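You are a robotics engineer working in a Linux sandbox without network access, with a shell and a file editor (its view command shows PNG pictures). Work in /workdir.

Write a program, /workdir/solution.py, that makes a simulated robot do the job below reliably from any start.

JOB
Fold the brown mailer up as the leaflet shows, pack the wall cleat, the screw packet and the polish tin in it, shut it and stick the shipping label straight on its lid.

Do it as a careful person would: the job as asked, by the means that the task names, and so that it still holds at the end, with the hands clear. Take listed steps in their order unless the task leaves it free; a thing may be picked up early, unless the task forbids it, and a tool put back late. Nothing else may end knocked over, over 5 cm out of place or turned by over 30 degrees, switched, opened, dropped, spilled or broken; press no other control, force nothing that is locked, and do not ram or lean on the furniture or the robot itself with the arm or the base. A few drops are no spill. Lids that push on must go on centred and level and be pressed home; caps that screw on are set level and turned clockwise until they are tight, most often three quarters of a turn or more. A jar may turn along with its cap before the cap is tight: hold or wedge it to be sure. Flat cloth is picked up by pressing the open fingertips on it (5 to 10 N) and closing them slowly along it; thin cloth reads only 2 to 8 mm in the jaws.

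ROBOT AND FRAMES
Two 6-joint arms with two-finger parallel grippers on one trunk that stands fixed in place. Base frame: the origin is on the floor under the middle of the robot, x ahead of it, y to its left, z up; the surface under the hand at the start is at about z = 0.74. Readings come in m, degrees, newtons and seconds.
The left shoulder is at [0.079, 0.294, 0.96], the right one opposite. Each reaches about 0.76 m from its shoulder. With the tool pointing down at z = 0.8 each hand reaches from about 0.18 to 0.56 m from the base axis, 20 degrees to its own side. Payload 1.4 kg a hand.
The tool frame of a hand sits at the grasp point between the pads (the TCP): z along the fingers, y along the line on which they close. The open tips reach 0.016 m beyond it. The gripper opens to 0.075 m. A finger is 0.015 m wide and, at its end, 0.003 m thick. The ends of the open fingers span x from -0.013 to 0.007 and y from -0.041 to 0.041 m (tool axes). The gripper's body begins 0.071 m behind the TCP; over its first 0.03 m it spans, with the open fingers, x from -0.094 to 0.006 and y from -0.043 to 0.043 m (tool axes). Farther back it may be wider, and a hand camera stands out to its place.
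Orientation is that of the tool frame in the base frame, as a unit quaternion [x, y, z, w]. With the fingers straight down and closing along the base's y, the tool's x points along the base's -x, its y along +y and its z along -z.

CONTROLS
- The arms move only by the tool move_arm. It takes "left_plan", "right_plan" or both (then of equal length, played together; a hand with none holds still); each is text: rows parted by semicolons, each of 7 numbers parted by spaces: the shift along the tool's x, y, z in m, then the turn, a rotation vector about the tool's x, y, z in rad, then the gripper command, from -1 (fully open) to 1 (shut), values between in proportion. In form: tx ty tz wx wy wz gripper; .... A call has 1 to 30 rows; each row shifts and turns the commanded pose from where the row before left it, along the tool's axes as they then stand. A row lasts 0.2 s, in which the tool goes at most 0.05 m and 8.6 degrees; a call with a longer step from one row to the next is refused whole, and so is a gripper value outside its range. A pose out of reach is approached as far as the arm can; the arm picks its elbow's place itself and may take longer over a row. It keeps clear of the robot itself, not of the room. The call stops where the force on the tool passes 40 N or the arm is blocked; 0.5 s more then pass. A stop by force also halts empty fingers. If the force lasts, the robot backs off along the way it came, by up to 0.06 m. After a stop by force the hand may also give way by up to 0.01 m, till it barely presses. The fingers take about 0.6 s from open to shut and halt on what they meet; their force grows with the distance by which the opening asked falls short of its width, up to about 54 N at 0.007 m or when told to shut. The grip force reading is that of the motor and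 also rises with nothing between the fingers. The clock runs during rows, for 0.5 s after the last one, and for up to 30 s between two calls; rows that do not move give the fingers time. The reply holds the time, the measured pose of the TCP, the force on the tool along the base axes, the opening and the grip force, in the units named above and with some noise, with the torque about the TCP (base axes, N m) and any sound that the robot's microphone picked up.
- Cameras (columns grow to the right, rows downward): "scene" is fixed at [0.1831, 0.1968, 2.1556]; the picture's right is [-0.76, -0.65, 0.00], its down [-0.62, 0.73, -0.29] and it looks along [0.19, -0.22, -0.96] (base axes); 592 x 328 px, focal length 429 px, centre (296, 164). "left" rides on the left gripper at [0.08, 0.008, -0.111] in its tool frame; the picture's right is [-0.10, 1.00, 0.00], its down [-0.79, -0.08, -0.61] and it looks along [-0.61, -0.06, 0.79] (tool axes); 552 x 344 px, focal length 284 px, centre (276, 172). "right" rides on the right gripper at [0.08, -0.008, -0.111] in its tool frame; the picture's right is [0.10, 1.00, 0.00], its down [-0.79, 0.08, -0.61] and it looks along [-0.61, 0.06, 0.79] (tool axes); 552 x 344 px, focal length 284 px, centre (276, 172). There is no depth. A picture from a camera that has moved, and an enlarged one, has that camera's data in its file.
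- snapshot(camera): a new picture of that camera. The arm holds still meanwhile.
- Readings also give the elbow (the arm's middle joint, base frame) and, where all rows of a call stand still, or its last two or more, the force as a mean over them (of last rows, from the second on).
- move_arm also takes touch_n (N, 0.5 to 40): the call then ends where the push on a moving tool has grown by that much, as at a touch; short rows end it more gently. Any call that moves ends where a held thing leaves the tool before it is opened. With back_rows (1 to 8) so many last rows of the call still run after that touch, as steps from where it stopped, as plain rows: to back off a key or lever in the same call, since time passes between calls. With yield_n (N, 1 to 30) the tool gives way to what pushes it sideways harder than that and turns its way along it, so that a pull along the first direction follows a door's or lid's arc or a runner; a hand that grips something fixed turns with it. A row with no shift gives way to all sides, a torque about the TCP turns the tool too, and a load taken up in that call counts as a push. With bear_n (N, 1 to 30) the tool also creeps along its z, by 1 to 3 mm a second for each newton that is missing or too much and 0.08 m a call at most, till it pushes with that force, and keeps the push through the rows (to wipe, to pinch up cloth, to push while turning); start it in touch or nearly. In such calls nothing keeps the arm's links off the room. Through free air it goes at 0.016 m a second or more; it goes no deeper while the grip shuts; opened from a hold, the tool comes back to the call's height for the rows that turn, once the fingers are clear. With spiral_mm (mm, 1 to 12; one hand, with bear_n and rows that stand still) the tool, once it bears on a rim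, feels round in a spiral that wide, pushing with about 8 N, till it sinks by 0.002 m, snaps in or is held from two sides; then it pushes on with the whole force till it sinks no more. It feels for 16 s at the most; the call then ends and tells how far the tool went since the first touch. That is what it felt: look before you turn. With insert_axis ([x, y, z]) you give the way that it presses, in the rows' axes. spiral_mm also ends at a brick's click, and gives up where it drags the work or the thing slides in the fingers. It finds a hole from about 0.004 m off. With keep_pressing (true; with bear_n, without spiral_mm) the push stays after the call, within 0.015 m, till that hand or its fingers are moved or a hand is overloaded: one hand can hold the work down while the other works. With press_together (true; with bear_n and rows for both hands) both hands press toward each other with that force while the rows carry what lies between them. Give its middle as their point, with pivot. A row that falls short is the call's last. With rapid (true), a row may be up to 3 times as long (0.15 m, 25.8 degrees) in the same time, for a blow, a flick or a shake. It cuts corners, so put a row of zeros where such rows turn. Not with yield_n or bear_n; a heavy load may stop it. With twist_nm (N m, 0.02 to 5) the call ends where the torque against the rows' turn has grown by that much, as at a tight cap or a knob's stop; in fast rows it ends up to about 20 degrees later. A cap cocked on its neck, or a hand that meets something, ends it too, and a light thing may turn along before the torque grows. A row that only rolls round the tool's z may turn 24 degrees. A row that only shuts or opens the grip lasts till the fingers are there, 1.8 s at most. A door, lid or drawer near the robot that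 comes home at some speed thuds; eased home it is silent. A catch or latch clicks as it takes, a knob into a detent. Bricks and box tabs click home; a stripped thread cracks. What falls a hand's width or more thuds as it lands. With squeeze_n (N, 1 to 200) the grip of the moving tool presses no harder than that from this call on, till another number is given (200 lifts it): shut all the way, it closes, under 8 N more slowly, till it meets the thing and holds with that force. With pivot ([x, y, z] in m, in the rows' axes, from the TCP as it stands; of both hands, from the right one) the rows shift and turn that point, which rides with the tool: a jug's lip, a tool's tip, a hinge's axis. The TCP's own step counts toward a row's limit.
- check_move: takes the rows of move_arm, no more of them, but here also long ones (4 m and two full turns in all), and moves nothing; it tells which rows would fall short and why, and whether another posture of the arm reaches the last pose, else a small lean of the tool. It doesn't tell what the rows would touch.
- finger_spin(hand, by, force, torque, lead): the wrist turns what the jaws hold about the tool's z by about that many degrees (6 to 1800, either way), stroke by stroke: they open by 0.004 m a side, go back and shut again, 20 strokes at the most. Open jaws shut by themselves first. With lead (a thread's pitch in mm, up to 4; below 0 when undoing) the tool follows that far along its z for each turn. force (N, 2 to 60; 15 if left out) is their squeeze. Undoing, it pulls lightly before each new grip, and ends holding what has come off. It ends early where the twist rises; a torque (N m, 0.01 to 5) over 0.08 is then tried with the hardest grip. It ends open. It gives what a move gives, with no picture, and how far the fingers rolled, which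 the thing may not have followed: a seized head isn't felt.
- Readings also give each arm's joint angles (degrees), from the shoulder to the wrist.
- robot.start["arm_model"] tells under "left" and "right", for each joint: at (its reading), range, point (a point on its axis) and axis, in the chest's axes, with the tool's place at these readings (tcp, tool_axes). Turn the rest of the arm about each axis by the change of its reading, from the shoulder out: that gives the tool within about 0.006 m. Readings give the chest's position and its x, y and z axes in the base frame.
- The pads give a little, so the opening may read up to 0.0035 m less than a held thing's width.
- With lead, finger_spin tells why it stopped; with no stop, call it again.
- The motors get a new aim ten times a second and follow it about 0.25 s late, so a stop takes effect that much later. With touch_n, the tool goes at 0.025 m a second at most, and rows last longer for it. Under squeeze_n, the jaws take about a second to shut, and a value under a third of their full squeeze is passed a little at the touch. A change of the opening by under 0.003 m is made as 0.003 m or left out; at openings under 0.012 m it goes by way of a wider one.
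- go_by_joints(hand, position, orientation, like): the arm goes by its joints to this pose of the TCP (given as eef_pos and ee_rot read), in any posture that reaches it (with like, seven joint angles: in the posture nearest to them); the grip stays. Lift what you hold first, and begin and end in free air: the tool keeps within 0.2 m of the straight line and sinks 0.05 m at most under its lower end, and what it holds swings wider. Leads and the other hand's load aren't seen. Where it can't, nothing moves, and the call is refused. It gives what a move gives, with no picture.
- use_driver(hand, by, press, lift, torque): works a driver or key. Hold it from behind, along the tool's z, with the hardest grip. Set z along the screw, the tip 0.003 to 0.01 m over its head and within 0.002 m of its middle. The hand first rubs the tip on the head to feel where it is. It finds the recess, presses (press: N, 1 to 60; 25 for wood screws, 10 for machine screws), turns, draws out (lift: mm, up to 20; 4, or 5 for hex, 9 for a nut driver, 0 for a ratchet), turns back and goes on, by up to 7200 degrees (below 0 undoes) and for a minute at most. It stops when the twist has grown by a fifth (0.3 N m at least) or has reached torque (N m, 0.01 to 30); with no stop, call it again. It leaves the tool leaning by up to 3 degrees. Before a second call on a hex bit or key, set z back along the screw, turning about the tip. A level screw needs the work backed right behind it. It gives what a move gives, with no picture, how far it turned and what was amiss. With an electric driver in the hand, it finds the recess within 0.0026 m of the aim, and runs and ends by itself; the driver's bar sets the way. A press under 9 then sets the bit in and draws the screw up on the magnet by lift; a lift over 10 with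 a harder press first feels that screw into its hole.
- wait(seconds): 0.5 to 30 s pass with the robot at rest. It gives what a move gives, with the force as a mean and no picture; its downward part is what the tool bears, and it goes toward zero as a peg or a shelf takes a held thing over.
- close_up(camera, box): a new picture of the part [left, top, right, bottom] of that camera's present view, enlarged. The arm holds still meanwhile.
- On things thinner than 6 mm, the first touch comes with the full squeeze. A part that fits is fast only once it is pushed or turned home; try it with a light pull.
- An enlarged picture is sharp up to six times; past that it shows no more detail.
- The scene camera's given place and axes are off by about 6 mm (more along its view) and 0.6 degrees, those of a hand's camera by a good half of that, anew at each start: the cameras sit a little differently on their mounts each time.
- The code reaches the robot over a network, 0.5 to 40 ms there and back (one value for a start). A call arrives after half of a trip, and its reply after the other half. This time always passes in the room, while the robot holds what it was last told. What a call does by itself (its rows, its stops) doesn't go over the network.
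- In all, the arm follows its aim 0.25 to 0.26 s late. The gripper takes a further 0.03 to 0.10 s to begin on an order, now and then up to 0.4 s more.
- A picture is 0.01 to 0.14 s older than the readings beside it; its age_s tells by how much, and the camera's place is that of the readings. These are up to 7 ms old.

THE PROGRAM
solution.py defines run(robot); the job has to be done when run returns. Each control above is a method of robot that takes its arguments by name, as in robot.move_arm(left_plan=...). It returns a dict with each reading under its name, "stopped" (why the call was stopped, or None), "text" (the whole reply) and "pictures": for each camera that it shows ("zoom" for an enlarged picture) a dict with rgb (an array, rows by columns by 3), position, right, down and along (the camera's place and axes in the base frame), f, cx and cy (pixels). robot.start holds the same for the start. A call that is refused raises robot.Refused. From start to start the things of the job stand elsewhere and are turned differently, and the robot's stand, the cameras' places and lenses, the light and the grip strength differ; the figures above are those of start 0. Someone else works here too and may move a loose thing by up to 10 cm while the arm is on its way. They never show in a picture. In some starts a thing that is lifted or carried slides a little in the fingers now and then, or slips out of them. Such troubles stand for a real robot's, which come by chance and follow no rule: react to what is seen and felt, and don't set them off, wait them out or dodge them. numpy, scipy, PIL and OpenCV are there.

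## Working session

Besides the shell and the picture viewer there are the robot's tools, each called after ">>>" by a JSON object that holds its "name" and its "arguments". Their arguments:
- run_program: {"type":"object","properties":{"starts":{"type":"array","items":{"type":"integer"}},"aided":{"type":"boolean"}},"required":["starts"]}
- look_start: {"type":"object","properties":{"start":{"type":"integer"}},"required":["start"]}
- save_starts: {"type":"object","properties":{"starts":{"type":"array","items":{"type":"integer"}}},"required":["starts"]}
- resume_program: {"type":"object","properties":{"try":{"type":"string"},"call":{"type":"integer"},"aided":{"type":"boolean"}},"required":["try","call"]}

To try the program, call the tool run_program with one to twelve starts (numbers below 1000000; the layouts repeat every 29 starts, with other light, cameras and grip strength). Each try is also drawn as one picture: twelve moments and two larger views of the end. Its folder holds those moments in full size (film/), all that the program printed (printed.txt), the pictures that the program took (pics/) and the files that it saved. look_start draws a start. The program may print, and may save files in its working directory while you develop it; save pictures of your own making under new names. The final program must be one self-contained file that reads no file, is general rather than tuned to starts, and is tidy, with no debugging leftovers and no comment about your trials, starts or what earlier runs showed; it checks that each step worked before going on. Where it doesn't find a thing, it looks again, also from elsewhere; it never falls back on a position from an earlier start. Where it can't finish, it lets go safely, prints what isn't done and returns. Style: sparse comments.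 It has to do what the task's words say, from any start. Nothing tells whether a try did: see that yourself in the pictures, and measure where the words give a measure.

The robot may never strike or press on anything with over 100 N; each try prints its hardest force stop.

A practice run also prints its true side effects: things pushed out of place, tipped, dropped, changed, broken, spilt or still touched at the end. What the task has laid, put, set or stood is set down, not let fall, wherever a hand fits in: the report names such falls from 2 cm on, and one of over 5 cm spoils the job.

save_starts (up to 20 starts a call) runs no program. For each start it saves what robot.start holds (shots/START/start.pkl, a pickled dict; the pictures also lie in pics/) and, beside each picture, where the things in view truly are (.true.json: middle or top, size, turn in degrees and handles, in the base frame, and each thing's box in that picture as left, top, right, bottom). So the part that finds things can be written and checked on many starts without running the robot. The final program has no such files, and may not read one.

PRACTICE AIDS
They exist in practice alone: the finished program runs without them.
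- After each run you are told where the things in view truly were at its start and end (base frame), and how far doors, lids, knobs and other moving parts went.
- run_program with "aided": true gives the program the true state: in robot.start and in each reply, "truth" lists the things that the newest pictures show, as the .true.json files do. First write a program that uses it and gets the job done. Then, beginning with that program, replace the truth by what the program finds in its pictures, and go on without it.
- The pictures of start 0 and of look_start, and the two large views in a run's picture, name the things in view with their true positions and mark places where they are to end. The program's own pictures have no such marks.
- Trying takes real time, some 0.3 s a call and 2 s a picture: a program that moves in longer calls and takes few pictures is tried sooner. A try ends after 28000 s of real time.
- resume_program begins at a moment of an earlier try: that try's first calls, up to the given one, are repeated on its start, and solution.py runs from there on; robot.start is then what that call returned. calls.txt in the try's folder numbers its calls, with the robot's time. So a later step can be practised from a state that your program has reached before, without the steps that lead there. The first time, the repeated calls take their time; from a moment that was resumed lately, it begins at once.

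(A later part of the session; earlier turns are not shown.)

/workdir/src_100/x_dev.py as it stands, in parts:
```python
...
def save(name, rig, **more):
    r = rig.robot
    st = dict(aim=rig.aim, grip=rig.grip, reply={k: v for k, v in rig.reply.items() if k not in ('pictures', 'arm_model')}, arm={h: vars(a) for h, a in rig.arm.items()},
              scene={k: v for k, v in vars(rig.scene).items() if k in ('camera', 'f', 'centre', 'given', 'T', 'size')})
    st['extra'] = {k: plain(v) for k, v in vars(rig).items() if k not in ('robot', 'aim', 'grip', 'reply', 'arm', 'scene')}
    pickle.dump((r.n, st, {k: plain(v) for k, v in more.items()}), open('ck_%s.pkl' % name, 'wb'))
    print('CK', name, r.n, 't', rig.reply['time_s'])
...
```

```bash
cd /workdir && cat src/j_label.py && sed -n 1,400p src/k_job.py
```

```text
# ---------------------------------------------------------------- labelling

LABEL_SPOT = pose(None, vec(20, 0, 69.5) * MM)
FOLD = -16.7  # where the label's free end bends (mm from its middle)
CREEP = 6 * MM  # how far the label's edge slides on before it sticks


class Pinch:
    """How the right hand holds the label's near end: its roll and sideways lean, and how deep the jaws take it (mm)."""

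    def __init__(self, roll, lean):
        self.roll, self.lean, self.depth = roll, lean, 15

    def at(self, frame, slope, y, z, off=0):
        """The pose with the fingers sloping down toward a label's far end, their tips off mm above a place."""
        R = frame[:3, :3] @ turn(EX, 90 - slope) @ turn(EY, self.lean) @ turn(EZ, self.roll) @ axes(-EZ, -EY)
        place = vec(np.clip(0.8 * self.lean, -28, 28), y + off * sind(slope), z + off * cosd(slope))
        return tool(R, apply(frame, place * MM))

    def lifting(self, label, slope):
        """Poses and jaw widths with which the lower finger lifts the label's free end until the jaws hold it."""
        wide = min((self.depth * sind(slope) + 10) / cosd(slope) + 2, 74)
        shallow = min(self.depth, (wide * cosd(slope) - 10) / sind(slope))  # keeps the upper finger off the feeder

        def jaws(share, jaw, off, back=0):
            angle, depth = slope * share, np.interp(share, (0.35, 0.8), (shallow, self.depth))
            y, z = vec(FOLD - back, 0) + (50 + FOLD) * vec(-cosd(angle), sind(angle)) + depth * vec(cosd(slope), -sind(slope))
            return self.at(label, slope, y, z, off * cosd(slope) + jaw / 2), jaw * MM

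        return ([jaws(0, wide, 0, 8 + shallow * cosd(slope)), jaws(0, wide, 0)]
                + [jaws(share, np.interp(share, (0.4, 1), (wide, 12)), 3) for share in np.linspace(0.125, 1, 8)]
                + [jaws(1, jaw, 2.4) for jaw in (8, 4, 0)])

    def bowed(self, frame, slope, share):
        """The pose that holds the label with its far end down, from flat (0) to just touching (1)."""
        low, free = vec(50 - FOLD, 0) + (50 + FOLD - self.depth) * vec(cosd(slope), sind(slope)), 100 - self.depth
        angle = np.interp(share, (0, 1), (np.degrees(np.arctan2(low[1], low[0])) + 2, hanging(slope)))
        reach = np.interp(share, (0, 0.5, 1), (norm(low), 0.3 * norm(low) + 0.7 * free, free))
        return self.at(frame, slope, 50 - reach * cosd(angle), reach * sind(angle))

    def leaving(self, frame, slope):
        return [self.at(frame, slope, y, z) for y, z in ((-42, 13), (-56, 10), (-70, 14), (-80, 45))]


def hanging(slope):
    return slope + 8 * cosd(slope)


def thumb(rig, frame, right):
    """The roomiest pose in which the left hand holds the laid label down beside the right hand, and its room."""
    options = [tool(leaning(yaw, lean), apply(frame, vec(x, 28, 0) * MM), CORNER)
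               for yaw in range(-120, 1, 20) for lean in (25, 40) for x in (0, -20, 20)]
    rooms = [min(rig.ease('left', T, None, 0), apart(rig, T, right) - 10, 30) for T in options]
    return options[int(np.argmax(rooms))], max(rooms)


def plan_label(rig, label, box, tried):
    """Chooses the pinch, the slopes to take and to lay the label at, its frame on the lid and the box's place."""
    def room(T, jaw, spare=0):
        return rig.ease('right', T, None, jaw, spare)

    takes = []
    for roll, lean, slope in itertools.product((90, -90), (0, 20, -20, -30, -40, -60), (35, 45, 55, 65, 70, 75)):
        pinch = Pinch(roll, lean)
        least = min(*[room(T, jaw, 12) for T, jaw in pinch.lifting(label, slope)[::3]],
                    room(shifted(pinch.bowed(label, slope, 1), EZ * 0.05), 0))
        if least > 9:
            takes.append((abs(slope - 42) + abs(lean) / 2 + 3 * max(20 - least, 0) + 12 * tried.count((roll, lean, slope)), pinch, slope))
    places = [(0, box)] + [(25 + abs(yaw + 90) / 4 + 100 * abs(y), on_table(x, box[1, 3] + y, yaw))
                           for x in (0.38, 0.43) for y in (0, -0.05) for yaw in (-90, -70, -50, -110)]
    lays = [(cost + abs(slope - 45) + flip / 4, slope, LABEL_SPOT @ pose(turn(EZ, flip)), place)
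            for cost, place in places for slope in (45, 55, 65, 75) for flip in (0, 180)]
    for (_, pinch, take), (_, lay, spot, place) in sorted(itertools.product(takes, lays), key=lambda p: p[0][0] + p[1][0]):
        frame = place @ spot
        low = pinch.bowed(frame, lay, 0)
        poses = [low, shifted(pinch.bowed(frame, lay, 1), EZ * 0.05)] + pinch.leaving(frame, lay)
        if all(room(T, 0.008) > 20 for T in poses) and thumb(rig, frame, low)[1] > 15:
            return pinch, take, lay, spot, place
    raise Trouble('the right hand cannot reach the label')


def take_label(rig, label, pinch, slope):
    """Peels the label off its feeder."""
    first, jaw = pinch.lifting(label, slope)[0]
    travel(rig, 'right', shifted(first, EZ * 0.04 - first[:3, 2] * 0.04), None, jaw)
    extra = settle(rig, 'right', shifted(first, EZ * 0.015), jaw, 3 * MM)
    seen, share = fit_label([rig.look('right')], label, vec(0.004, 0.004, 0.002, 0.005, 0.005, 0.02), (7, 4, 2, 1.5))
    dbg_note('close', share, gap(label, seen)[:3] * 1000, np.degrees(gap(label, seen)[3:]))
    if share < 0.25:
        raise Trouble('the label is no longer where it was')
    if share > 0.5:
        label = label @ nudge(gap(label, seen) * (1, 1, 1, 0, 0, 1))
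    path = pinch.lifting(label, slope)
    extra = settle(rig, 'right', path[0][0], jaw, 1.2 * MM, extra)
    dbg_label(rig, 'ready', label)
    path = [(shifted(T, extra), jaw) for T, jaw in path]
    rig.go('right', *path[1:6], step=0.003, rest=2)
    rig.go('right', *path[6:10], step=0.003, rest=2)
    try:
        rig.go('right', *path[10:], step=0.003, rest=2)
    except Trouble:
        rig.go('right', (rig.goal('right'), 0), rest=3)
    dbg_label(rig, 'pinched', label)
    if rig.width('right') > 8 * MM:
        raise Trouble('the label stands on edge between the jaws')
    rig.go('right', *[shifted(pinch.bowed(label, slope, share), extra) for share in (0.25, 0.5, 0.75, 1)], step=0.004, rest=1)
    rig.go('right', shifted(rig.goal('right'), EZ * 0.05), step=0.015)


def aim_label(rig, pinch, slope, frame):
    """Holds the label over a frame and sees how it sits in the jaws: the frame to steer by, or None where it does not show."""
    nominal = pinch.bowed(frame, slope, 1)
    travel(rig, 'right', shifted(nominal, EZ * 0.05))
    settle(rig, 'right', shifted(nominal, EZ * 0.02), 0, MM)
    hangs = tool(frame[:3, :3] @ turn(EX, -hanging(slope)), apply(frame, EY * 0.05), EY * 0.05)
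    guess = rig.where('right') @ inv(nominal) @ hangs
    for look in (lambda: rig.zoom(apply(guess, flat(rectangle(LABEL))), 0.04), lambda: rig.look('left')):
        view, sd = look(), vec(0.008, 0.012, 0.0001, 0.03, 0.002, 0.06)
        label, share = max((fit_label([view], guess @ pose(None, -EY * deeper), sd, (10, 6, 4, 2, 1.5)) for deeper in (0, 0.012)),
                           key=lambda fit: fit[1])
        slid = gap(guess, label)
        dbg_note('in hand', round(share, 2), slid[:3] * 1000, np.degrees(slid[3:]))
        if share > 0.55:
            pinch.depth = np.clip(pinch.depth - slid[1] / MM, 8, 32)
            return frame @ inv(nudge(slid * (1, 0, 0, 0, 0, 1)))
    return None


def hold_label(rig, frame):
    """Sets the left hand's fingertips on the laid part of the label."""
    T, _ = thumb(rig, frame, rig.where('right'))
    for above in (EZ * 0.02 - T[:3, 2] * 0.04, EZ * 0.02 + EY * 0.07):
        try:
            travel(rig, 'left', shifted(T, above), None, 0)
            rig.go('left', shifted(T, EZ * 0.012), step=0.015)
            rig.go('left', rig.arm['left'].pushing(T, -EZ * 6), step=0.005, rest=3)
            return
        except Trouble:
            dbg_note('thumb failed')
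            rig.go('left', shifted(rig.where('left'), EY * 0.06 + EZ * 0.02), step=0.02)


def lay_label(rig, pinch, slope, frame, aim):
    """Rolls the held label on to the lid from its far edge, holds it down and slides the fingers out."""
    aim = aim @ pose(None, -EY * CREEP)
    travel(rig, 'right', shifted(pinch.bowed(aim, slope, 1), EZ * 0.025))
    extra = settle(rig, 'right', shifted(pinch.bowed(aim, slope, 1), EZ * 0.012), 0, MM)
    rig.go('right', *[shifted(pinch.bowed(aim, slope, share), extra) for share in np.linspace(1, 0, 7)], step=0.004, rest=1)
    dbg_label(rig, 'laid', frame)
    hold_label(rig, frame)
    dbg_note('thumb', apply(inv(frame), apply(rig.where('left'), TIP)) * 1000, rig.force('left'))
    rig.go('right', (rig.goal('right'), 0.008), rest=3)
    rig.go('right', *[shifted(T, extra) for T in pinch.leaving(aim, slope)], step=0.004, rest=1)
    dbg_label(rig, 'left', frame)
    rig.go('left', shifted(rig.where('left'), EZ * 0.03), step=0.01)
    travel(rig, 'right', parked('right'), None, JAW)


def press_lid(rig, mailer, points):
    """Presses on the shut lid at some points about the label's middle (mm)."""
    spots = [tool(leaning(-50, 20), apply(mailer.place @ LABEL_SPOT, vec(x, y, 0) * MM), CORNER) for x, y in points]
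    travel(rig, 'left', shifted(spots[0], EZ * 0.04), None, 0)
    for T in spots:
        above = shifted(T, EZ * 0.012)
        rig.go('left', above, rig.arm['left'].pushing(T, -EZ * 7), step=0.008, rest=2)
        dbg_note('press', tipat(rig, mailer, 'left'), rig.force('left'))
        rig.go('left', above, step=0.01)
    rig.go('left', shifted(rig.goal('left'), EZ * 0.04))
    travel(rig, 'left', parked('left'), None, JAW)


# ---------------------------------------------------------------- the job

def is_at(mailer, place, slack=1):
    d = gap(mailer.place, place)
    return norm(d[:2]) < 0.012 * slack and abs(np.degrees(d[5])) < 3.5 * slack


class Job:
    def __init__(self, robot):
        self.rig = Rig(robot)
        self.mailer = self.stations = None
        self.clicks, self.raised = 0, set()

    def see(self, angles=None, *free, otherwise=None):
        self.mailer = observe(self.rig, self.mailer.folded(angles or {}), *free, otherwise=otherwise)

    def attempt(self, move, *args):
        """Makes a move; if it goes wrong the hands come home, so that what has come of it can be seen."""
        try:
            move(self.rig, *args)
        except Trouble as trouble:
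            print(f'Looking again, as {trouble}')
            free_hands(self.rig, self.mailer)
            self.rig.anchor()
            if move is not set_level and self.mailer.angles['back'] > 25 and not self.latched():
                self.attempt(set_level, self.mailer)
            return False
        self.rig.anchor()
        return True

    def stays(self, name, angle, move, *args):
        """Folds a panel and looks whether it stays near an angle."""
        felt = self.attempt(move, self.mailer, *args)
        self.see({name: angle} if felt else {}, name)
        return 0.72 < self.mailer.angles[name] / angle < 1.45

    def crease(self, name, *args):
        if not any(self.stays(name, *args) for _ in range(3)):
            raise Trouble(f'the {name} does not stay folded')

    def pinch_flat(self, name, move, hand):
        """Folds a panel that is hard to see edge on; the jaws' width tells whether it lay flat on its carrier."""
        for count in range(4):
            if self.attempt(move, self.mailer, hand):
                return self.see({name: 92, 'lid': 0})
            self.see({'lid': 0}, *['lid'] * (move is crease_wing and count % 2))
        raise Trouble(f'the {name} does not get folded')

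    def bring(self, place, slack):
        for _ in range(3):
            if not is_at(self.mailer, place, slack):
                self.attempt(draw_blank, self.mailer, place)
                self.see({}, 'back')

    def place_box(self, place):
        for _ in range(3):
            if not is_at(self.mailer, place, 2):
                self.attempt(move_box, self.mailer, place)
                self.see()

    def look_round(self):
        rig = self.rig
        views = [View(rig.robot.start['pictures']['scene'], rig.gain['scene'])]
        rig.move({hand: [(parked(hand), JAW)] for hand in HANDS}, rest=1)
        views.append(rig.look('scene'))
        rig.bench = Bench(views)
        for _ in range(3):
            self.mailer, agrees = calibrate(rig)
            if agrees:
                break
        else:
            raise Trouble('the cameras and the arms do not agree')
        for view in views:
            view.T = rig.scene.T
        rig.bench = Bench(views)
        locate_label(rig, self.mailer)
        travel(rig, 'right', parked('right'))
        self.stations = Stations(rig.bench)

    def lay_out(self):
        rig, stations, smooth = self.rig, self.stations, True
        for count in range(24):
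            locate_items(rig, ITEMS, self.mailer)
            self.see()
            route = blank_route(rig.bench, self.mailer.place, stations.flat)
            box = Mailer(stations.packing, FORMED)
            move = Staging(rig, self.mailer, box, route, (stations.flat, stations.folding)).next_move()
            if move:
                self.attempt(rearrange, self.mailer, *move)
            elif is_at(self.mailer, stations.flat, 1.2 + count / 20):
                return
            else:
                smooth = self.attempt(steer_blank, route[:10], (19 if smooth else 8) * MM)
        raise Trouble('the flat mailer does not get to where it can be folded')

    def fold_back(self):
        for hand in HANDS:
            self.crease(f'{hand} back ear', 92, crease_back_ear, hand)
        self.crease('back', 45, crease_back_wall, self.stations.folding)

    def fold_front(self):
        for count, (slack, push) in enumerate(((1, 9), (1, 13), (0.6, 11), (0.6, 13), (0.6, 15))):
            self.bring(self.stations.folding, slack)
            overhang = self.rig.bench.front - self.mailer.at(0, -134.3)[0]
            if overhang < (0.035 if count % 2 else 0.002) and self.attempt(ease_front_wall, self.mailer):
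                self.see({'front': 25}, 'front', 'back')
                push = 0
            if self.stays('front', 85, crease_front_wall, push * (self.mailer.angles['front'] < 20)):
                break
        else:
            raise Trouble('the front wall does not stay folded')
        self.mailer.angles['front'] = 85
        for hand in HANDS:
            self.pinch_flat(f'{hand} front ear', crease_front_ear, hand)

    def side(self, hand):
        return Side(self.rig, self.mailer, hand)

    def hold_back_upright(self):
        """The side wall latches only over an ear that stands square."""
        side, taken = self.side('right'), self.mailer.angles['back']
        pitch, asked, missing = max(taken - 50, -4), taken, 90.5 - taken
        pinch_ear(side, taken, (36, 38), pitch)
        for _ in range(3):
            swing_back_wall(side, taken, asked, asked + missing, (36, 38), pitch)
            self.see({'back': 88}, 'back')
            asked, missing = asked + missing, np.clip(88.5 - self.mailer.angles['back'], -4, 4)
            if abs(missing) < 1.5:
                return
        if abs(missing) > 3.5:
            raise Trouble('the back wall does not stand square')

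    def latched(self):
        """The hands whose walls are home; each wall has two tabs that click."""
        return HANDS[:(self.rig.clicks - self.clicks + 1) // 2]

    def roll_wall(self, hand):
        self.raised.add(hand)
        if self.mailer.angles[f'{hand} outer']:
            straddle_wall(self.side(hand))
        else:
            roll_side_wall(self.rig, self.mailer, hand)
        latch_wall(self.side(hand), lambda: hand in self.latched())
        self.mailer.angles |= side_wall(hand)
        let_go(self.side(OTHER[hand]))
        withdraw(self.rig, OTHER[hand])

    def roll_walls(self, rig):
        """Rolls the side walls that are not latched yet; one hand steadies the box while the other works."""
        if self.latched():
            grip_wall(self.side('left'))
        else:
            self.hold_back_upright()
            self.roll_wall('left')
        slide(rig, self.mailer, self.stations.last_wall, 'left')
        with contextlib.suppress(Trouble):  # the holding arm may hide too much of it
            self.see({'back': 89, 'front': 88})
        self.roll_wall('right')
        slide(rig, self.mailer, self.stations.packing, 'right')
        let_go(self.side('right'), 0.04, 0.085)
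        rig.go('right', parked('right'))

    def fold_sides(self):
        self.clicks = self.rig.clicks
        for _ in range(6):
            if not self.raised:
                self.bring(self.stations.first_wall, 1.1)
            self.attempt(self.roll_walls)
            if self.latched() == HANDS:
                self.see(FORMED)
                return self.place_box(self.stations.packing)
            self.see(side_wall('left') | {'back': 86} if self.latched() else {}, 'back')
            hand = HANDS[len(self.latched())]
            rolled = is_rolled(self.side(hand))
            self.see(side_wall(hand, rolled) | {'back': 86 if rolled or self.latched() else 45}, 'back')
        raise Trouble('the side walls do not get rolled in')

    def pack(self):
        rig, loose = self.rig, [name for name in ITEMS if name in self.rig.bench.items]
        for _ in range(12):
            locate_items(rig, loose, self.mailer)
            name = loose[0]
            grasp = best_grasp(rig, name, rig.bench.items[name], self.mailer, LEANS[name])
            move = None if grasp else Staging(rig, self.mailer, self.mailer).next_move()
            if grasp:
                self.attempt(carry, name, grasp, self.mailer)
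            elif move:
                self.attempt(rearrange, self.mailer, *move)
            else:
                raise Trouble(f'the {name} is out of reach')
            self.see()
            if is_packed(rig, self.mailer, name):
                del loose[0], rig.bench.items[name]
            if not loose:
                return
        raise Trouble(f'the {loose[0]} does not get into the box')

    def fold_lid(self):
        for hand, place in zip(HANDS, (self.stations.left_wing, self.stations.shutting)):
            self.place_box(place)
            self.pinch_flat(f'{hand} wing', crease_wing, hand)
        for _ in range(3):
            if self.attempt(crease_tuck, self.mailer):
                return self.see({'lid': -12, 'tuck': 84}, 'lid')
            self.see({}, 'lid')
        raise Trouble('the tuck does not get folded')

    def shut(self):
        closed = {'lid': 91, 'back': 91, 'tuck': 90}
        for _ in range(4):
            place, felt = self.mailer.place, self.attempt(shut_lid, self.mailer)
            self.see(closed if felt else {'lid': 35}, otherwise={'lid': 5})
            if felt and is_at(self.mailer, place, 1.5) and is_shut(self.rig, self.mailer):
                self.mailer.angles |= closed
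                return
            if self.mailer.angles['lid'] < 50 and not is_at(self.mailer, self.stations.shutting, 3.5):
                self.place_box(self.stations.shutting)
        raise Trouble('the lid does not stay shut')

    def label(self):
        rig, tried = self.rig, []
        for _ in range(9):
            label = locate_label(rig, self.mailer)
            pinch, take, lay, spot, place = plan_label(rig, label, self.mailer.place, tried)
            dbg_note('plan', pinch.roll, pinch.lean, take, lay, heading(spot), place[:2, 3] * 1000, heading(place))
            if not is_at(self.mailer, place, 1.5):
                self.attempt(push_box, self.mailer, place)
                self.see()
                continue
            tried.append((pinch.roll, pinch.lean, take))
            if self.attempt(take_label, label, pinch, take):
                self.see()
                frame = self.mailer.place @ spot
                aim = aim_label(rig, pinch, lay, frame)
                if aim is not None or on_feeder(rig, label[:3, 3], self.mailer)[1] < 0.7:
                    break
                rig.go('right', (rig.goal('right'), JAW), rest=2)
        else:
            raise Trouble('the label does not come off its feeder')
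        self.attempt(lay_label, pinch, lay, frame, frame if aim is None else aim)
        spots = [(x * way, y) for y, way in ((33, 1), (0, -1), (-36, 1)) for x in (-30, 0, 30)]
        if not any(self.attempt(press_lid, self.mailer, spots) for _ in range(2)):
            raise Trouble('the label does not get pressed down')
        self.see()
        frame = self.mailer.place @ spot
        stuck, share = fit_label([rig.zoom(apply(frame, flat(rectangle(LABEL))), 0.03)], frame,
                                 vec(0.012, 0.012, 0.0005, 0.002, 0.002, 0.08), (14, 8, 4, 2, 1.5))
        dbg_note('stuck', round(share, 2), gap(frame, stuck)[:3] * 1000, np.degrees(gap(frame, stuck)[3:]))
        if share < 0.5 or abs(np.degrees(gap(frame, stuck)[5])) > 5:
            raise Trouble('the label does not lie straight on the lid')


# each step, what it does and how often it may be begun
STEPS = ((Job.look_round, 'finding the things', 2), (Job.lay_out, 'laying out the work', 2),
         (Job.fold_back, 'folding the back wall', 1), (Job.fold_front, 'folding the front wall', 1),
         (Job.fold_sides, 'rolling in the side walls', 1), (Job.pack, 'packing the three items', 2),
         (Job.fold_lid, 'folding the wings and the tuck', 1), (Job.shut, 'shutting the lid', 1),
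         (Job.label, 'sticking on the label', 1))
```

```bash
cd /workdir && cat src/d_xlabel.py && cat runs/101_start2018/printed.txt && cat runs/101_start2015/printed.txt && ls runs/101_start2018/pics | tail -80 | tr '\n' ' '
```

```text
LABEL = vec(92, 100) * MM
FEEDER = vec((-60, -31), (60, -31), (60, 91), (-60, 91)) * MM
FEEDER_TOP = TABLE + 0.075
MAT_WIDTH = (0.915, 0.925)


def rectangle(size):
    return vec((-1, -1), (1, -1), (1, 1), (-1, 1)) * size / 2


def unprinted(view, at):
    """The picture's brightness with fine print at this place wiped out."""
    width = 2 * int(4 * MM * view.f / norm(at - view.T[:3, 3])) + 3
    return cv2.morphologyEx(view.light, cv2.MORPH_CLOSE, np.ones((width, width), np.uint8))


def find_label(view, bench):
    """Best match for a white, printed label on a dark feeder on the mat: its pose, with y into the feeder."""
    step, half = 3 * MM, 46
    low = vec(bench.front, bench.right) - half * step
    pixels = view.project(grid(low, vec(bench.back, (bench.left + bench.right) / 2) + half * step, step, FEEDER_TOP))
    light = np.log(view.sample(view.light, pixels, 60) + 10).astype(np.float32)
    white = cv2.morphologyEx(light, cv2.MORPH_CLOSE, np.ones((5, 5), np.uint8))
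    green = view.sample(view.green, pixels, 0) > 0.06
    grey = ~green & (view.sample(view.warm, pixels, 1) < 0.09)

    def mean(image, shape):
        return cv2.matchTemplate(np.float32(image), shape / shape.sum(), cv2.TM_CCORR)

    best = (-np.inf, None)
    for yaw in range(-134, -45, 4):
        label, body, both, around = (stencil(outlines, yaw, step, half) for outlines in (
            [rectangle(LABEL - 0.006)], [FEEDER * 0.95], [rectangle(LABEL + 0.008)], [FEEDER * 1.25]))
        rest = body * (1 - both)
        match = ((mean(white, label) - mean(white, rest)) * np.minimum(mean(white - light, label) / 0.08, 1)
                 * mean(grey, label) * mean(grey, rest) ** 2 * mean(green, around * (1 - body) * (1 - both)))
        _, score, _, spot = cv2.minMaxLoc(match)
        if score > best[0]:
            best = (score, pose(turn(EZ, yaw), (*(low + (vec(*spot) + half) * step), FEEDER_TOP)))
    return best[1]


def fit_label(views, start, sd, spans=(8, 4, 2, 1.5)):
    """Fits a flat label's pose to its edges (spans in mm); also the share of the edges that fit."""
    corners = flat(rectangle(LABEL))
    points = np.concatenate([np.linspace(a, b, 22)[1:-1] for a, b in zip(corners, np.roll(corners, -1, 0))])
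    out = np.repeat([-EY, EX, EY, -EX], 20, 0)
    images = [unprinted(view, start[:3, 3]) for view in views]
    x = np.zeros(6)
    for span in spans:
        T, found = start @ nudge(x * sd), []
        for view, image in zip(views, images):
            s = np.arange(-span - 1, span + 1.01, 0.25)
            line = view.sample(image, view.project(apply(T, points[:, None] + s[:, None] * MM * out[:, None])))
            drop = np.nan_to_num(line[:, :-8] - line[:, 8:]).clip(0)
            peak = (drop * (drop > 0.7 * drop.max(1)[:, None])) ** 2
            offset = peak @ s[4:-4] / (peak.sum(1) + 1e-9)
            ok = drop.max(1) > 0.1 * np.nan_to_num(line).max(1) + 1
            found.append((view, view.rays(view.project(apply(T, points + offset[:, None] * MM * out)))[ok], ok))

        def misfit(x):
            back, r = inv(start @ nudge(x * sd)), []
            for view, rays, ok in found:
                eye, d = apply(back, view.T[:3, 3]), rays @ back[:3, :3].T
                r.append(((eye - d * eye[2] / d[:, 2:] - points[ok]) * out[ok]).sum(1) / MM)
            return np.concatenate(r)

        x = least_squares(lambda x: np.r_[misfit(x) / (0.2 * span), x], x, loss='cauchy').x
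    return start @ nudge(x * sd), (np.abs(misfit(x)) < 1.2).sum() / len(points) / len(views)


class Bench:
    """The free part of the table, up to the leaflet's foot, and the label on its feeder."""

    def __init__(self, views):
        step, low = 5 * MM, vec(0.1, -0.95)
        ground = grid(low, (1.15, 0.75), step, TABLE)
        mat, paper = np.zeros(ground.shape[:2], bool), np.ones(ground.shape[:2], bool)
        for view in views:
            pixels = view.project(ground)
            mat |= view.sample(view.green, pixels, 0) > 0.07
            paper &= (view.sample(view.light, pixels, 0) > 1.35 * MAT.mean()) & (view.sample(view.warm, pixels, 1) < 0.08)
        mat = cv2.morphologyEx(np.uint8(mat), cv2.MORPH_OPEN, np.ones((3, 3), np.uint8))
        _, parts, stats, _ = cv2.connectedComponentsWithStats(mat)
        mat &= stats[parts, cv2.CC_STAT_AREA] > 500
        x, y = ground[..., 0], ground[..., 1]
        mat &= np.abs(y - (y * mat).sum() / (mat.sum() + 1)) < 0.65
        xs, ys = x[0, mat.sum(0) > 15], y[mat.sum(1) > 15, 0]
        if len(xs) < 50 or len(ys) < 50:
            raise Trouble('the table is not to be seen')
        self.front, self.right = xs[0], ys[0]
        self.left = self.right + np.clip(ys[-1] - ys[0], *MAT_WIDTH)  # the side bench may hide that edge
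        paper &= (x > self.front + 0.35) & (x < xs[-1]) & (y > self.right + 0.02) & (y < self.left - 0.02)
        count, parts, stats, _ = cv2.connectedComponentsWithStats(np.uint8(paper))
        self.back = x[parts == 1 + stats[1:, cv2.CC_STAT_AREA].argmax()].min() if count > 1 else xs[-1]
        self.label, self.items, self.sightings = None, {}, {}

    def holds(self, place):
        return self.front - 0.02 < place[0, 3] < self.back + 0.2 and self.right < place[1, 3] < self.left + 0.02

    def clearance(self, centres, radii):
        """The least room between spheres and the feeder, the leaflet and what stands on either side of the table."""
        x, y, z = centres.T
        rooms = [self.back + 0.35 * (z - TABLE) - x, y - self.right + 0.025,
                 np.max([self.left + 0.05 - y, self.front - 0.02 - x, z - np.where(x > 0.55, 1.0, 0.89)], 0)]
        if self.label is not None:
            p = apply(inv(self.label), centres)
            rooms.append(np.hypot(distance_to(FEEDER, p[:, :2]), p[:, 2].clip(0)))
        return (np.min(rooms, 0) - radii).min()
Looking again, as the polish tin is no longer where it was
Looking again, as the label is no longer where it was
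Letting go, as the label does not lie straight on the lid
Not done: sticking on the label
Looking again, as stopped in row 1 (left hand): the held thing left the tool; the commanded pose is now the measured one
Looking again, as a pose was out of reach
Letting go, as the label does not lie straight on the lid
Not done: sticking on the label
633_right.json 633_right.png 636_right.json 636_right.png 640_right.json 640_right.png 650_zoom.json 650_zoom.png 655_zoom.json 655_zoom.png 656_left.json 656_left.png 659_right.json 659_right.png 663_right.json 663_right.png 666_right.json 666_right.png 671_right.json 671_right.png 680_zoom.json 680_zoom.png 685_zoom.json 685_zoom.png 686_left.json 686_left.png 690_right.json 690_right.png 694_right.json 694_right.png 697_right.json 697_right.png 702_right.json 702_right.png 710_zoom.json 710_zoom.png 715_zoom.json 715_zoom.png 716_left.json 716_left.png 719_right.json 719_right.png 723_right.json 723_right.png 726_right.json 726_right.png 731_right.json 731_right.png 737_right.json 737_right.png 740_right.json 740_right.png 744_right.json 744_right.png 751_zoom.json 751_zoom.png 756_zoom.json 756_zoom.png 757_left.json 757_left.png 760_right.json 760_right.png 764_right.json 764_right.png 767_right.json 767_right.png 773_right.json 773_right.png 782_zoom.json 782_zoom.png 787_zoom.json 787_zoom.png 788_left.json 788_left.png 791_right.json 791_right.png 826_zoom.json 826_zoom.png 827_zoom.json 827_zoom.png 
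```

```bash
cd /workdir && cat > /tmp/mm.py <<'E'
import sys,glob,os
from PIL import Image, ImageDraw
def mont(d, names, out, cols=4, w=480,h=300):
    fs=[f for n in names for f in sorted(glob.glob(f'{d}/pics/{n}_*.png'))]
    im=Image.new('RGB',(cols*w,((len(fs)+cols-1)//cols)*h))
    for i,f in enumerate(fs):
        a=Image.open(f).convert('RGB'); a.thumbnail((w,h)); 
        ImageDraw.Draw(a).text((3,3),os.path.basename(f),fill=(255,0,0))
        im.paste(a,((i%cols)*w,(i//cols)*h))
    im.save(out)
if __name__=='__main__':
    mont(sys.argv[1],sys.argv[3:],sys.argv[2])
E
python3 /tmp/mm.py runs/101_start2018 /tmp/a.png 633 636 640 650 655 656 659 663 666 671 680 685 686 690 694 697; sed -n 615,700p runs/101_start2018/calls.txt | cut -c1-200
```

```text
615 1045.7 s move_arm
616 1046.6 s move_arm
617 1047.5 s move_arm
618 1047.5 s snapshot
619 1048.5 s move_arm
620 1049.4 s move_arm
621 1050.3 s move_arm
622 1054.1 s move_arm
623 1055.8 s move_arm
624 1057.3 s move_arm
625 1061.3 s move_arm
626 1062.6 s move_arm
627 1062.6 s close_up
628 1067.5 s move_arm
629 1068.6 s move_arm
630 1069.5 s move_arm
631 1070.4 s move_arm
632 1070.5 s close_up
633 1070.5 s snapshot
634 1075.4 s move_arm
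635 1076.4 s wait
636 1076.4 s snapshot
637 1078.6 s move_arm
638 1079.7 s move_arm
639 1080.7 s wait
640 1080.8 s snapshot
641 1082.1 s move_arm
642 1083.1 s wait
643 1083.1 s snapshot
644 1088.3 s move_arm
645 1089.8 s move_arm
646 1090.8 s move_arm
647 1091.7 s move_arm
648 1091.7 s snapshot
649 1092.7 s move_arm
650 1093.6 s move_arm
651 1096.9 s move_arm
652 1098.7 s move_arm
653 1100.2 s move_arm
654 1103.5 s move_arm
655 1104.9 s move_arm
656 1104.9 s close_up
657 1109.8 s move_arm
658 1110.9 s move_arm
659 1111.8 s move_arm
660 1112.7 s move_arm
661 1112.8 s close_up
662 1112.8 s snapshot
663 1117.7 s move_arm
664 1118.7 s wait
665 1118.8 s snapshot
666 1120.9 s move_arm
667 1122.0 s move_arm
668 1123.0 s wait
669 1123.1 s snapshot
670 1124.4 s move_arm
671 1125.5 s wait
672 1125.5 s snapshot
673 1130.4 s move_arm
674 1132.1 s move_arm
675 1133.1 s move_arm
676 1133.1 s snapshot
677 1134.3 s move_arm
678 1136.0 s move_arm
679 1140.4 s move_arm
680 1143.4 s move_arm
681 1144.4 s wait
682 1144.5 s snapshot
683 1145.8 s move_arm
684 1146.8 s wait
685 1146.8 s snapshot
686 1151.8 s move_arm
687 1153.5 s move_arm
688 1154.4 s move_arm
689 1154.4 s snapshot
690 1155.4 s move_arm
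691 1158.9 s move_arm
692 1160.7 s move_arm
693 1162.2 s move_arm
694 1166.9 s move_arm
695 1168.3 s move_arm
696 1168.3 s close_up
697 1173.2 s move_arm
698 1174.3 s move_arm
699 1175.2 s move_arm
700 1176.2 s move_arm
```

View /tmp/a.png

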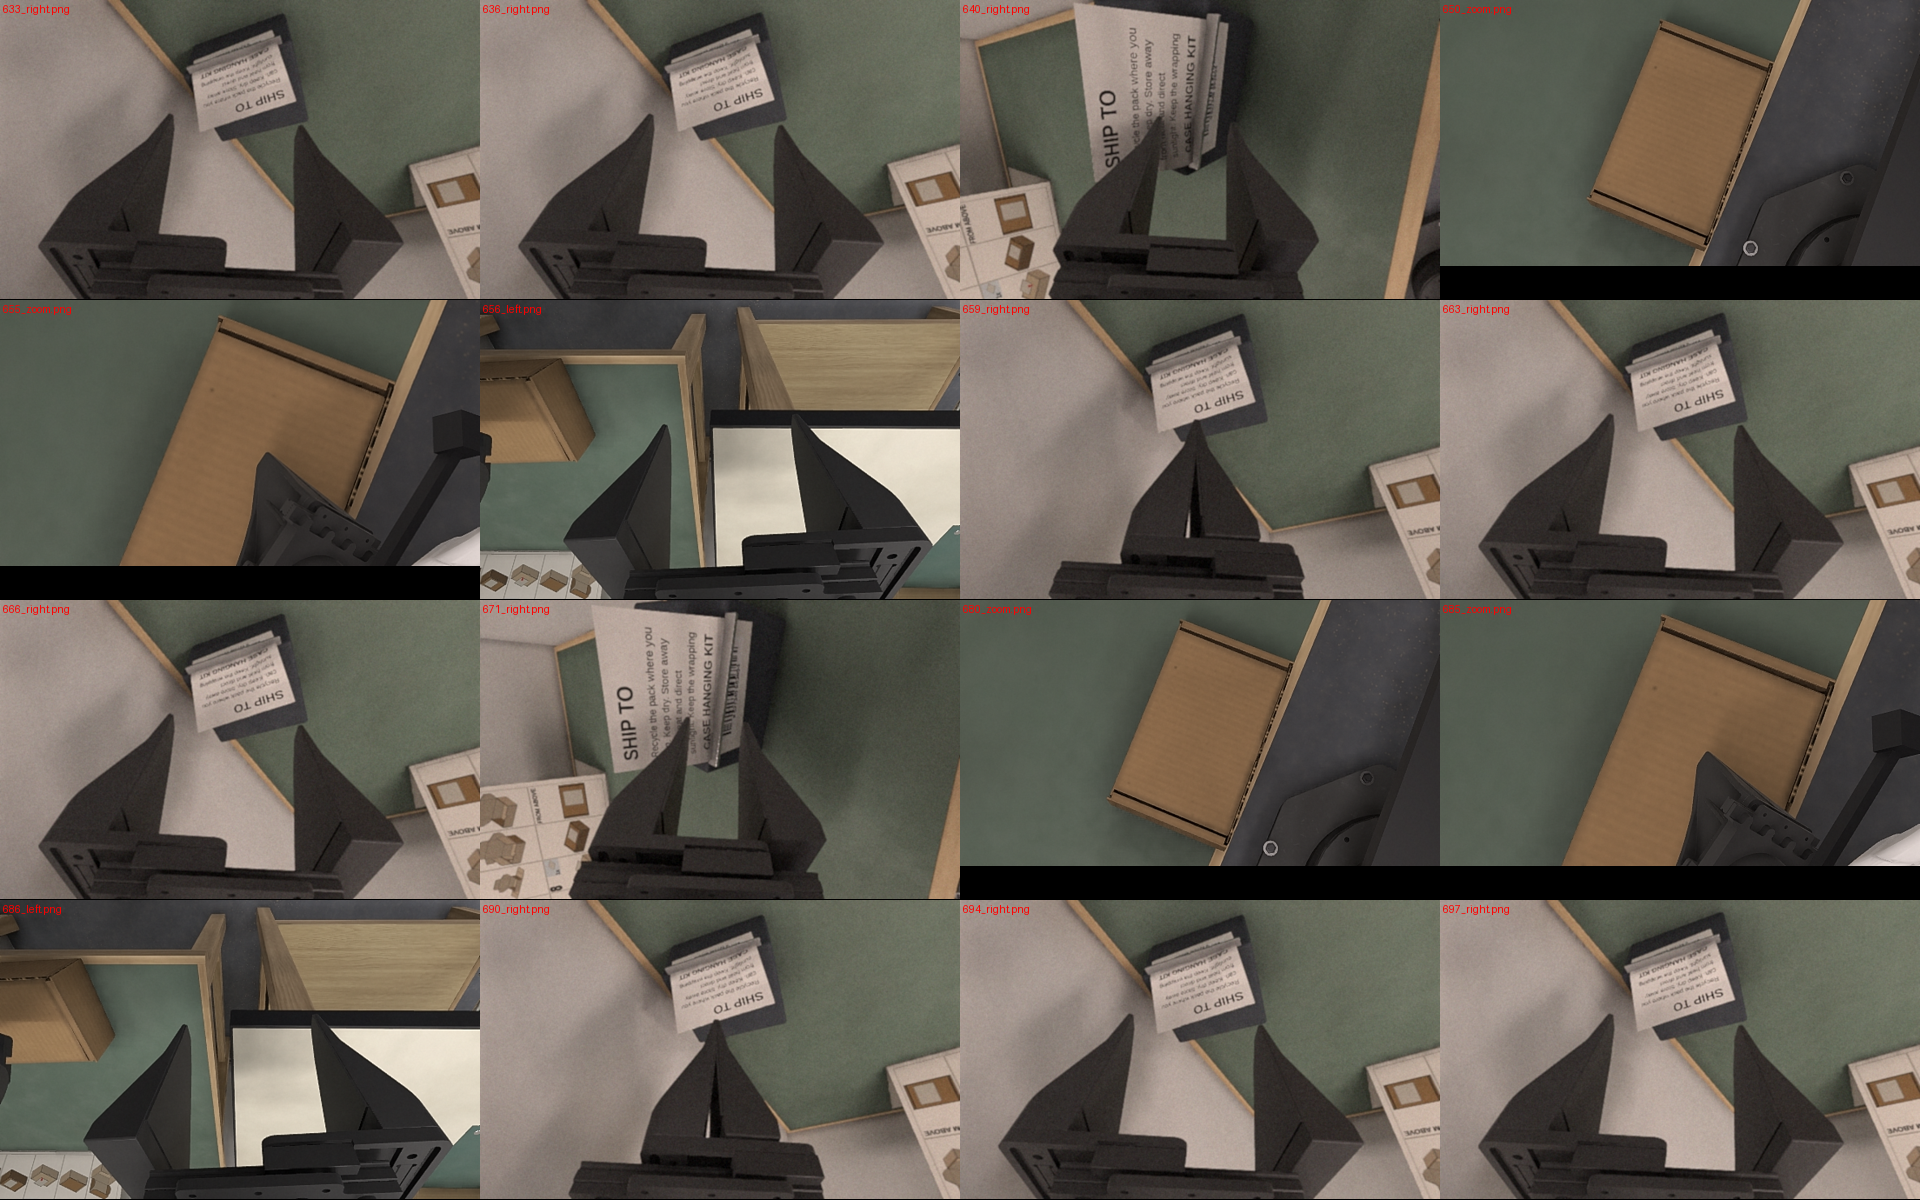

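```bash
cd /workdir && ls runs/101_start2018/pics/*.png | sed 's/.*\///' | awk -F_ '$1>540 && $1<634' | tr '\n' ' '; echo; sed -n 560,616p runs/101_start2018/calls.txt | tr '\n' ';'; echo; ls runs/101_start2015/pics/*.png | sed 's/.*\///' | awk -F_ '$1>580' | tr '\n' ' '; grep -n "def locate_label" -A60 src/*.py | head -100
```

```text
542_zoom.png 544_left.png 549_right.png 553_right.png 561_zoom.png 566_zoom.png 567_left.png 570_right.png 574_right.png 577_right.png 582_right.png 590_zoom.png 595_zoom.png 596_left.png 599_right.png 603_right.png 606_right.png 610_right.png 620_zoom.png 625_zoom.png 626_left.png 629_right.png 633_right.png 
560 961.1 s move_arm;561 962.0 s move_arm;562 962.9 s move_arm;563 966.2 s move_arm;564 968.5 s move_arm;565 970.0 s move_arm;566 973.4 s move_arm;567 974.7 s move_arm;568 974.7 s close_up;569 979.6 s move_arm;570 980.7 s move_arm;571 981.6 s move_arm;572 982.5 s move_arm;573 982.6 s close_up;574 982.6 s snapshot;575 987.5 s move_arm;576 988.5 s wait;577 988.6 s snapshot;578 990.7 s move_arm;579 991.8 s move_arm;580 992.9 s wait;581 992.9 s snapshot;582 994.2 s move_arm;583 995.3 s wait;584 995.3 s snapshot;585 1000.2 s move_arm;586 1002.0 s move_arm;587 1002.9 s move_arm;588 1002.9 s snapshot;589 1003.9 s move_arm;590 1004.8 s move_arm;591 1005.7 s move_arm;592 1009.3 s move_arm;593 1011.0 s move_arm;594 1012.5 s move_arm;595 1017.2 s move_arm;596 1018.6 s move_arm;597 1018.6 s close_up;598 1023.5 s move_arm;599 1024.6 s move_arm;600 1025.5 s move_arm;601 1026.5 s move_arm;602 1026.5 s close_up;603 1026.5 s snapshot;604 1031.4 s move_arm;605 1032.4 s wait;606 1032.5 s snapshot;607 1034.6 s move_arm;608 1035.8 s move_arm;609 1036.8 s wait;610 1036.8 s snapshot;611 1038.1 s move_arm;612 1039.2 s wait;613 1039.2 s snapshot;614 1044.1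 s move_arm;615 1045.7 s move_arm;616 1046.6 s move_arm;
595_zoom.png 598_left.png 602_right.png 608_zoom.png 609_scene.png 610_zoom.png 613_right.png 617_right.png 624_zoom.png 629_zoom.png 630_left.png 634_right.png 638_right.png 643_right.png 651_zoom.png 656_zoom.png 657_left.png 660_right.png 664_right.png 668_right.png 676_zoom.png 681_zoom.png 682_left.png 686_right.png 690_right.png 694_right.png 701_zoom.png 706_zoom.png 707_left.png 711_right.png 715_right.png 726_right.png 729_right.png 739_zoom.png 743_zoom.png 744_left.png 747_right.png 784_zoom.png 785_zoom.png src/f_calib.py:20:def locate_label(rig, mailer):
src/f_calib.py-21-    """Looks closely where the label was last seen, then where other views suggest that it is."""
src/f_calib.py-22-    def spots():
src/f_calib.py-23-        if rig.bench.label is not None:
src/f_calib.py-24-            yield rig.bench.label[:3, 3]
src/f_calib.py-25-        for aside in (vec(0, 0, 0), vec(0, 0.19, 0), vec(0.06, -0.06, 0)):
src/f_calib.py-26-            for camera in ('scene', 'right'):
src/f_calib.py-27-                travel(rig, 'right', shifted(parked('right'), aside), mailer, JAW)
src/f_calib.py-28-                yield find_label(rig.look(camera), rig.bench)[:3, 3]
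src/f_calib.py-29-
src/f_calib.py-30-    for spot in spots():
src/f_calib.py-31-        label, share = on_feeder(rig, spot, mailer)
src/f_calib.py-32-        if 0.3 < share < 0.8 or share >= 0.8 and norm(label[:3, 3] - spot) > 0.02:
src/f_calib.py-33-            label, share = on_feeder(rig, label[:3, 3], mailer)
src/f_calib.py-34-        if share > 0.7:
src/f_calib.py-35-            rig.bench.label = label
src/f_calib.py-36-            return label
src/f_calib.py-37-    raise Trouble('the label is not to be seen')
src/f_calib.py-38-
src/f_calib.py-39-
src/f_calib.py-40-def survey(rig):
src/f_calib.py-41-    """Finds the blank; returns it with the scene camera's pose relative to it, and that pose's information."""
src/f_calib.py-42-    for aside in (vec(0, 0, 0), vec(-0.05, 0.03, 0)):
src/f_calib.py-43-        rig.move({hand: [shifted(parked(hand), aside * (1, SIDE[hand], 1))] for hand in HANDS}, rest=1)
src/f_calib.py-44-        view = rig.look('scene')
src/f_calib.py-45-        mailer, score = find_mailer(view, Mailer(on_table(0.45, 0, 0)), range(-180, 180, 3))
src/f_calib.py-46-        close = rig.zoom(rim_points(mailer))
src/f_calib.py-47-        close.T = fit_flat([view], mailer, (5, 3, 2))[0]
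src/f_calib.py-48-        T, info, count = fit_flat([close], mailer, (6, 3, 2, 2))
src/f_calib.py-49-        dbg_note('survey', score, count)
src/f_calib.py-50-        if score > 0.4 and count > 150:
src/f_calib.py-51-            return mailer, inv(mailer.place) @ T, info
src/f_calib.py-52-    raise Trouble('the flat mailer is not to be seen')
src/f_calib.py-53-
src/f_calib.py-54-
src/f_calib.py-55-def weigh(info, play):
src/f_calib.py-56-    """Whitening matrix for a pose measured with this information and some play."""
src/f_calib.py-57-    covariance = np.linalg.inv(info + np.eye(6) * 1e-3) + np.diag(np.square(play))
src/f_calib.py-58-    return np.linalg.cholesky(np.linalg.inv(covariance)).T
src/f_calib.py-59-
src/f_calib.py-60-
src/f_calib.py-61-def sight_poses(hand, centre):
src/f_calib.py-62-    s = SIDE[hand]
src/f_calib.py-63-    for x, y, z, yaw, out, lean in ((0.00, 0.12, 0.15, 0, 0, 0), (0.00, 0.13, 0.07, -60, 0, -20),
src/f_calib.py-64-                                    (0.06, 0.04, 0.10, -90, 25, 0), (-0.03, 0.02, 0.08, -40, 10, 25),
src/f_calib.py-65-                                    (0.04, -0.03, 0.12, -45, 40, 0), (0.12, 0.10, 0.08, -10, 30, -20),
src/f_calib.py-66-                                    (0.02, 0.10, 0.09, 35, 10, 0), (0.00, 0.06, 0.17, -20, 15, 10)):
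src/f_calib.py-67-        R = turn(EZ, s * yaw) @ turn(EY, -out) @ turn(EX, s * lean) @ DOWN
src/f_calib.py-68-        yield tool(R, (centre[0] + x, centre[1] + s * y, TABLE + z))
src/f_calib.py-69-
src/f_calib.py-70-
src/f_calib.py-71-def sightings(rig, hand, mailer):
src/f_calib.py-72-    """Looks at the blank from several postures: joint readings with the camera's pose, and where the fingertips show."""
src/f_calib.py-73-    arm, shots, views = rig.arm[hand], [], []
src/f_calib.py-74-    centre = np.clip(mailer.at(0, 60)[:2] - (0.05, 0), (0.33, -0.12), (0.38, 0.06))
src/f_calib.py-75-    for target in sight_poses(hand, centre):
src/f_calib.py-76-        if rig.ease(hand, target) < 20:
src/f_calib.py-77-            continue
src/f_calib.py-78-        rig.go(hand, target, rest=2)
src/f_calib.py-79-        view = rig.look(hand)
src/f_calib.py-80-        T, info, count = fit_flat([view], mailer, (30, 20, 12, 6, 3, 2))
--
src/x5.py:33:    def locate_label(rig, mailer): rig.bench.label = find_label(rig.look('scene'), rig.bench)
src/x5.py-34-    job.look_round()
src/x5.py-35-    flat = job.stations.flat
src/x5.py-36-    variants = [('C', 1, 0), ('B', 6, 18), ('C', 1, 2), ('C', 0.5, 1), ('B', 9, 24), ('C', 0, 3)]
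src/x5.py-37-    k = int(abs(job.mailer.place[0, 3]) * 1e6) % 6
src/x5.py-38-    sign = 1 if heading(job.mailer.place) < -90 else -1
src/x5.py-39-    for v in variants[k:] + variants[:k]:
src/x5.py-40-        VARIANT[:] = [v]
src/x5.py-41-        before = job.mailer.place
src/x5.py-42-        goal = about(apply(flat, PIVOT), EZ, sign * 13) @ flat; sign = -sign
src/x5.py-43-        n = 2 + int(max(norm(gap(before, goal)[:2]) / 0.02, abs(wrap(heading(goal) - heading(before))) / 6))
src/x5.py-44-        route = [blend(before, goal, t) for t in np.linspace(0, 1, n)]
src/x5.py-45-        if not job.attempt(steer_blank, route): continue
src/x5.py-46-        job.see()
src/x5.py-47-        for h, p in VARIANT[1].items():
src/x5.py-48-            s, e = apply(p[0], CORNER), apply(p[-1], CORNER)
src/x5.py-49-            now = apply(job.mailer.place @ inv(before), s); way = unit(e - s); rad = unit((s + e) / 2 * (1, 1, 0) - rig.arm[h].base * (1, 1, 0))
src/x5.py-50-            dbg_note('RES', v[0], v[1], v[2], h[0], 'out', way @ rad, 'lean', round(np.degrees(np.arccos(-p[0][2, 2]))), 'len', round(norm(e - s) * 1000), 'short', round((e - now) @ way * 1000), 'lag', round(-VARIANT[2][h][0] @ way), 'F', VARIANT[2][h][1])
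```

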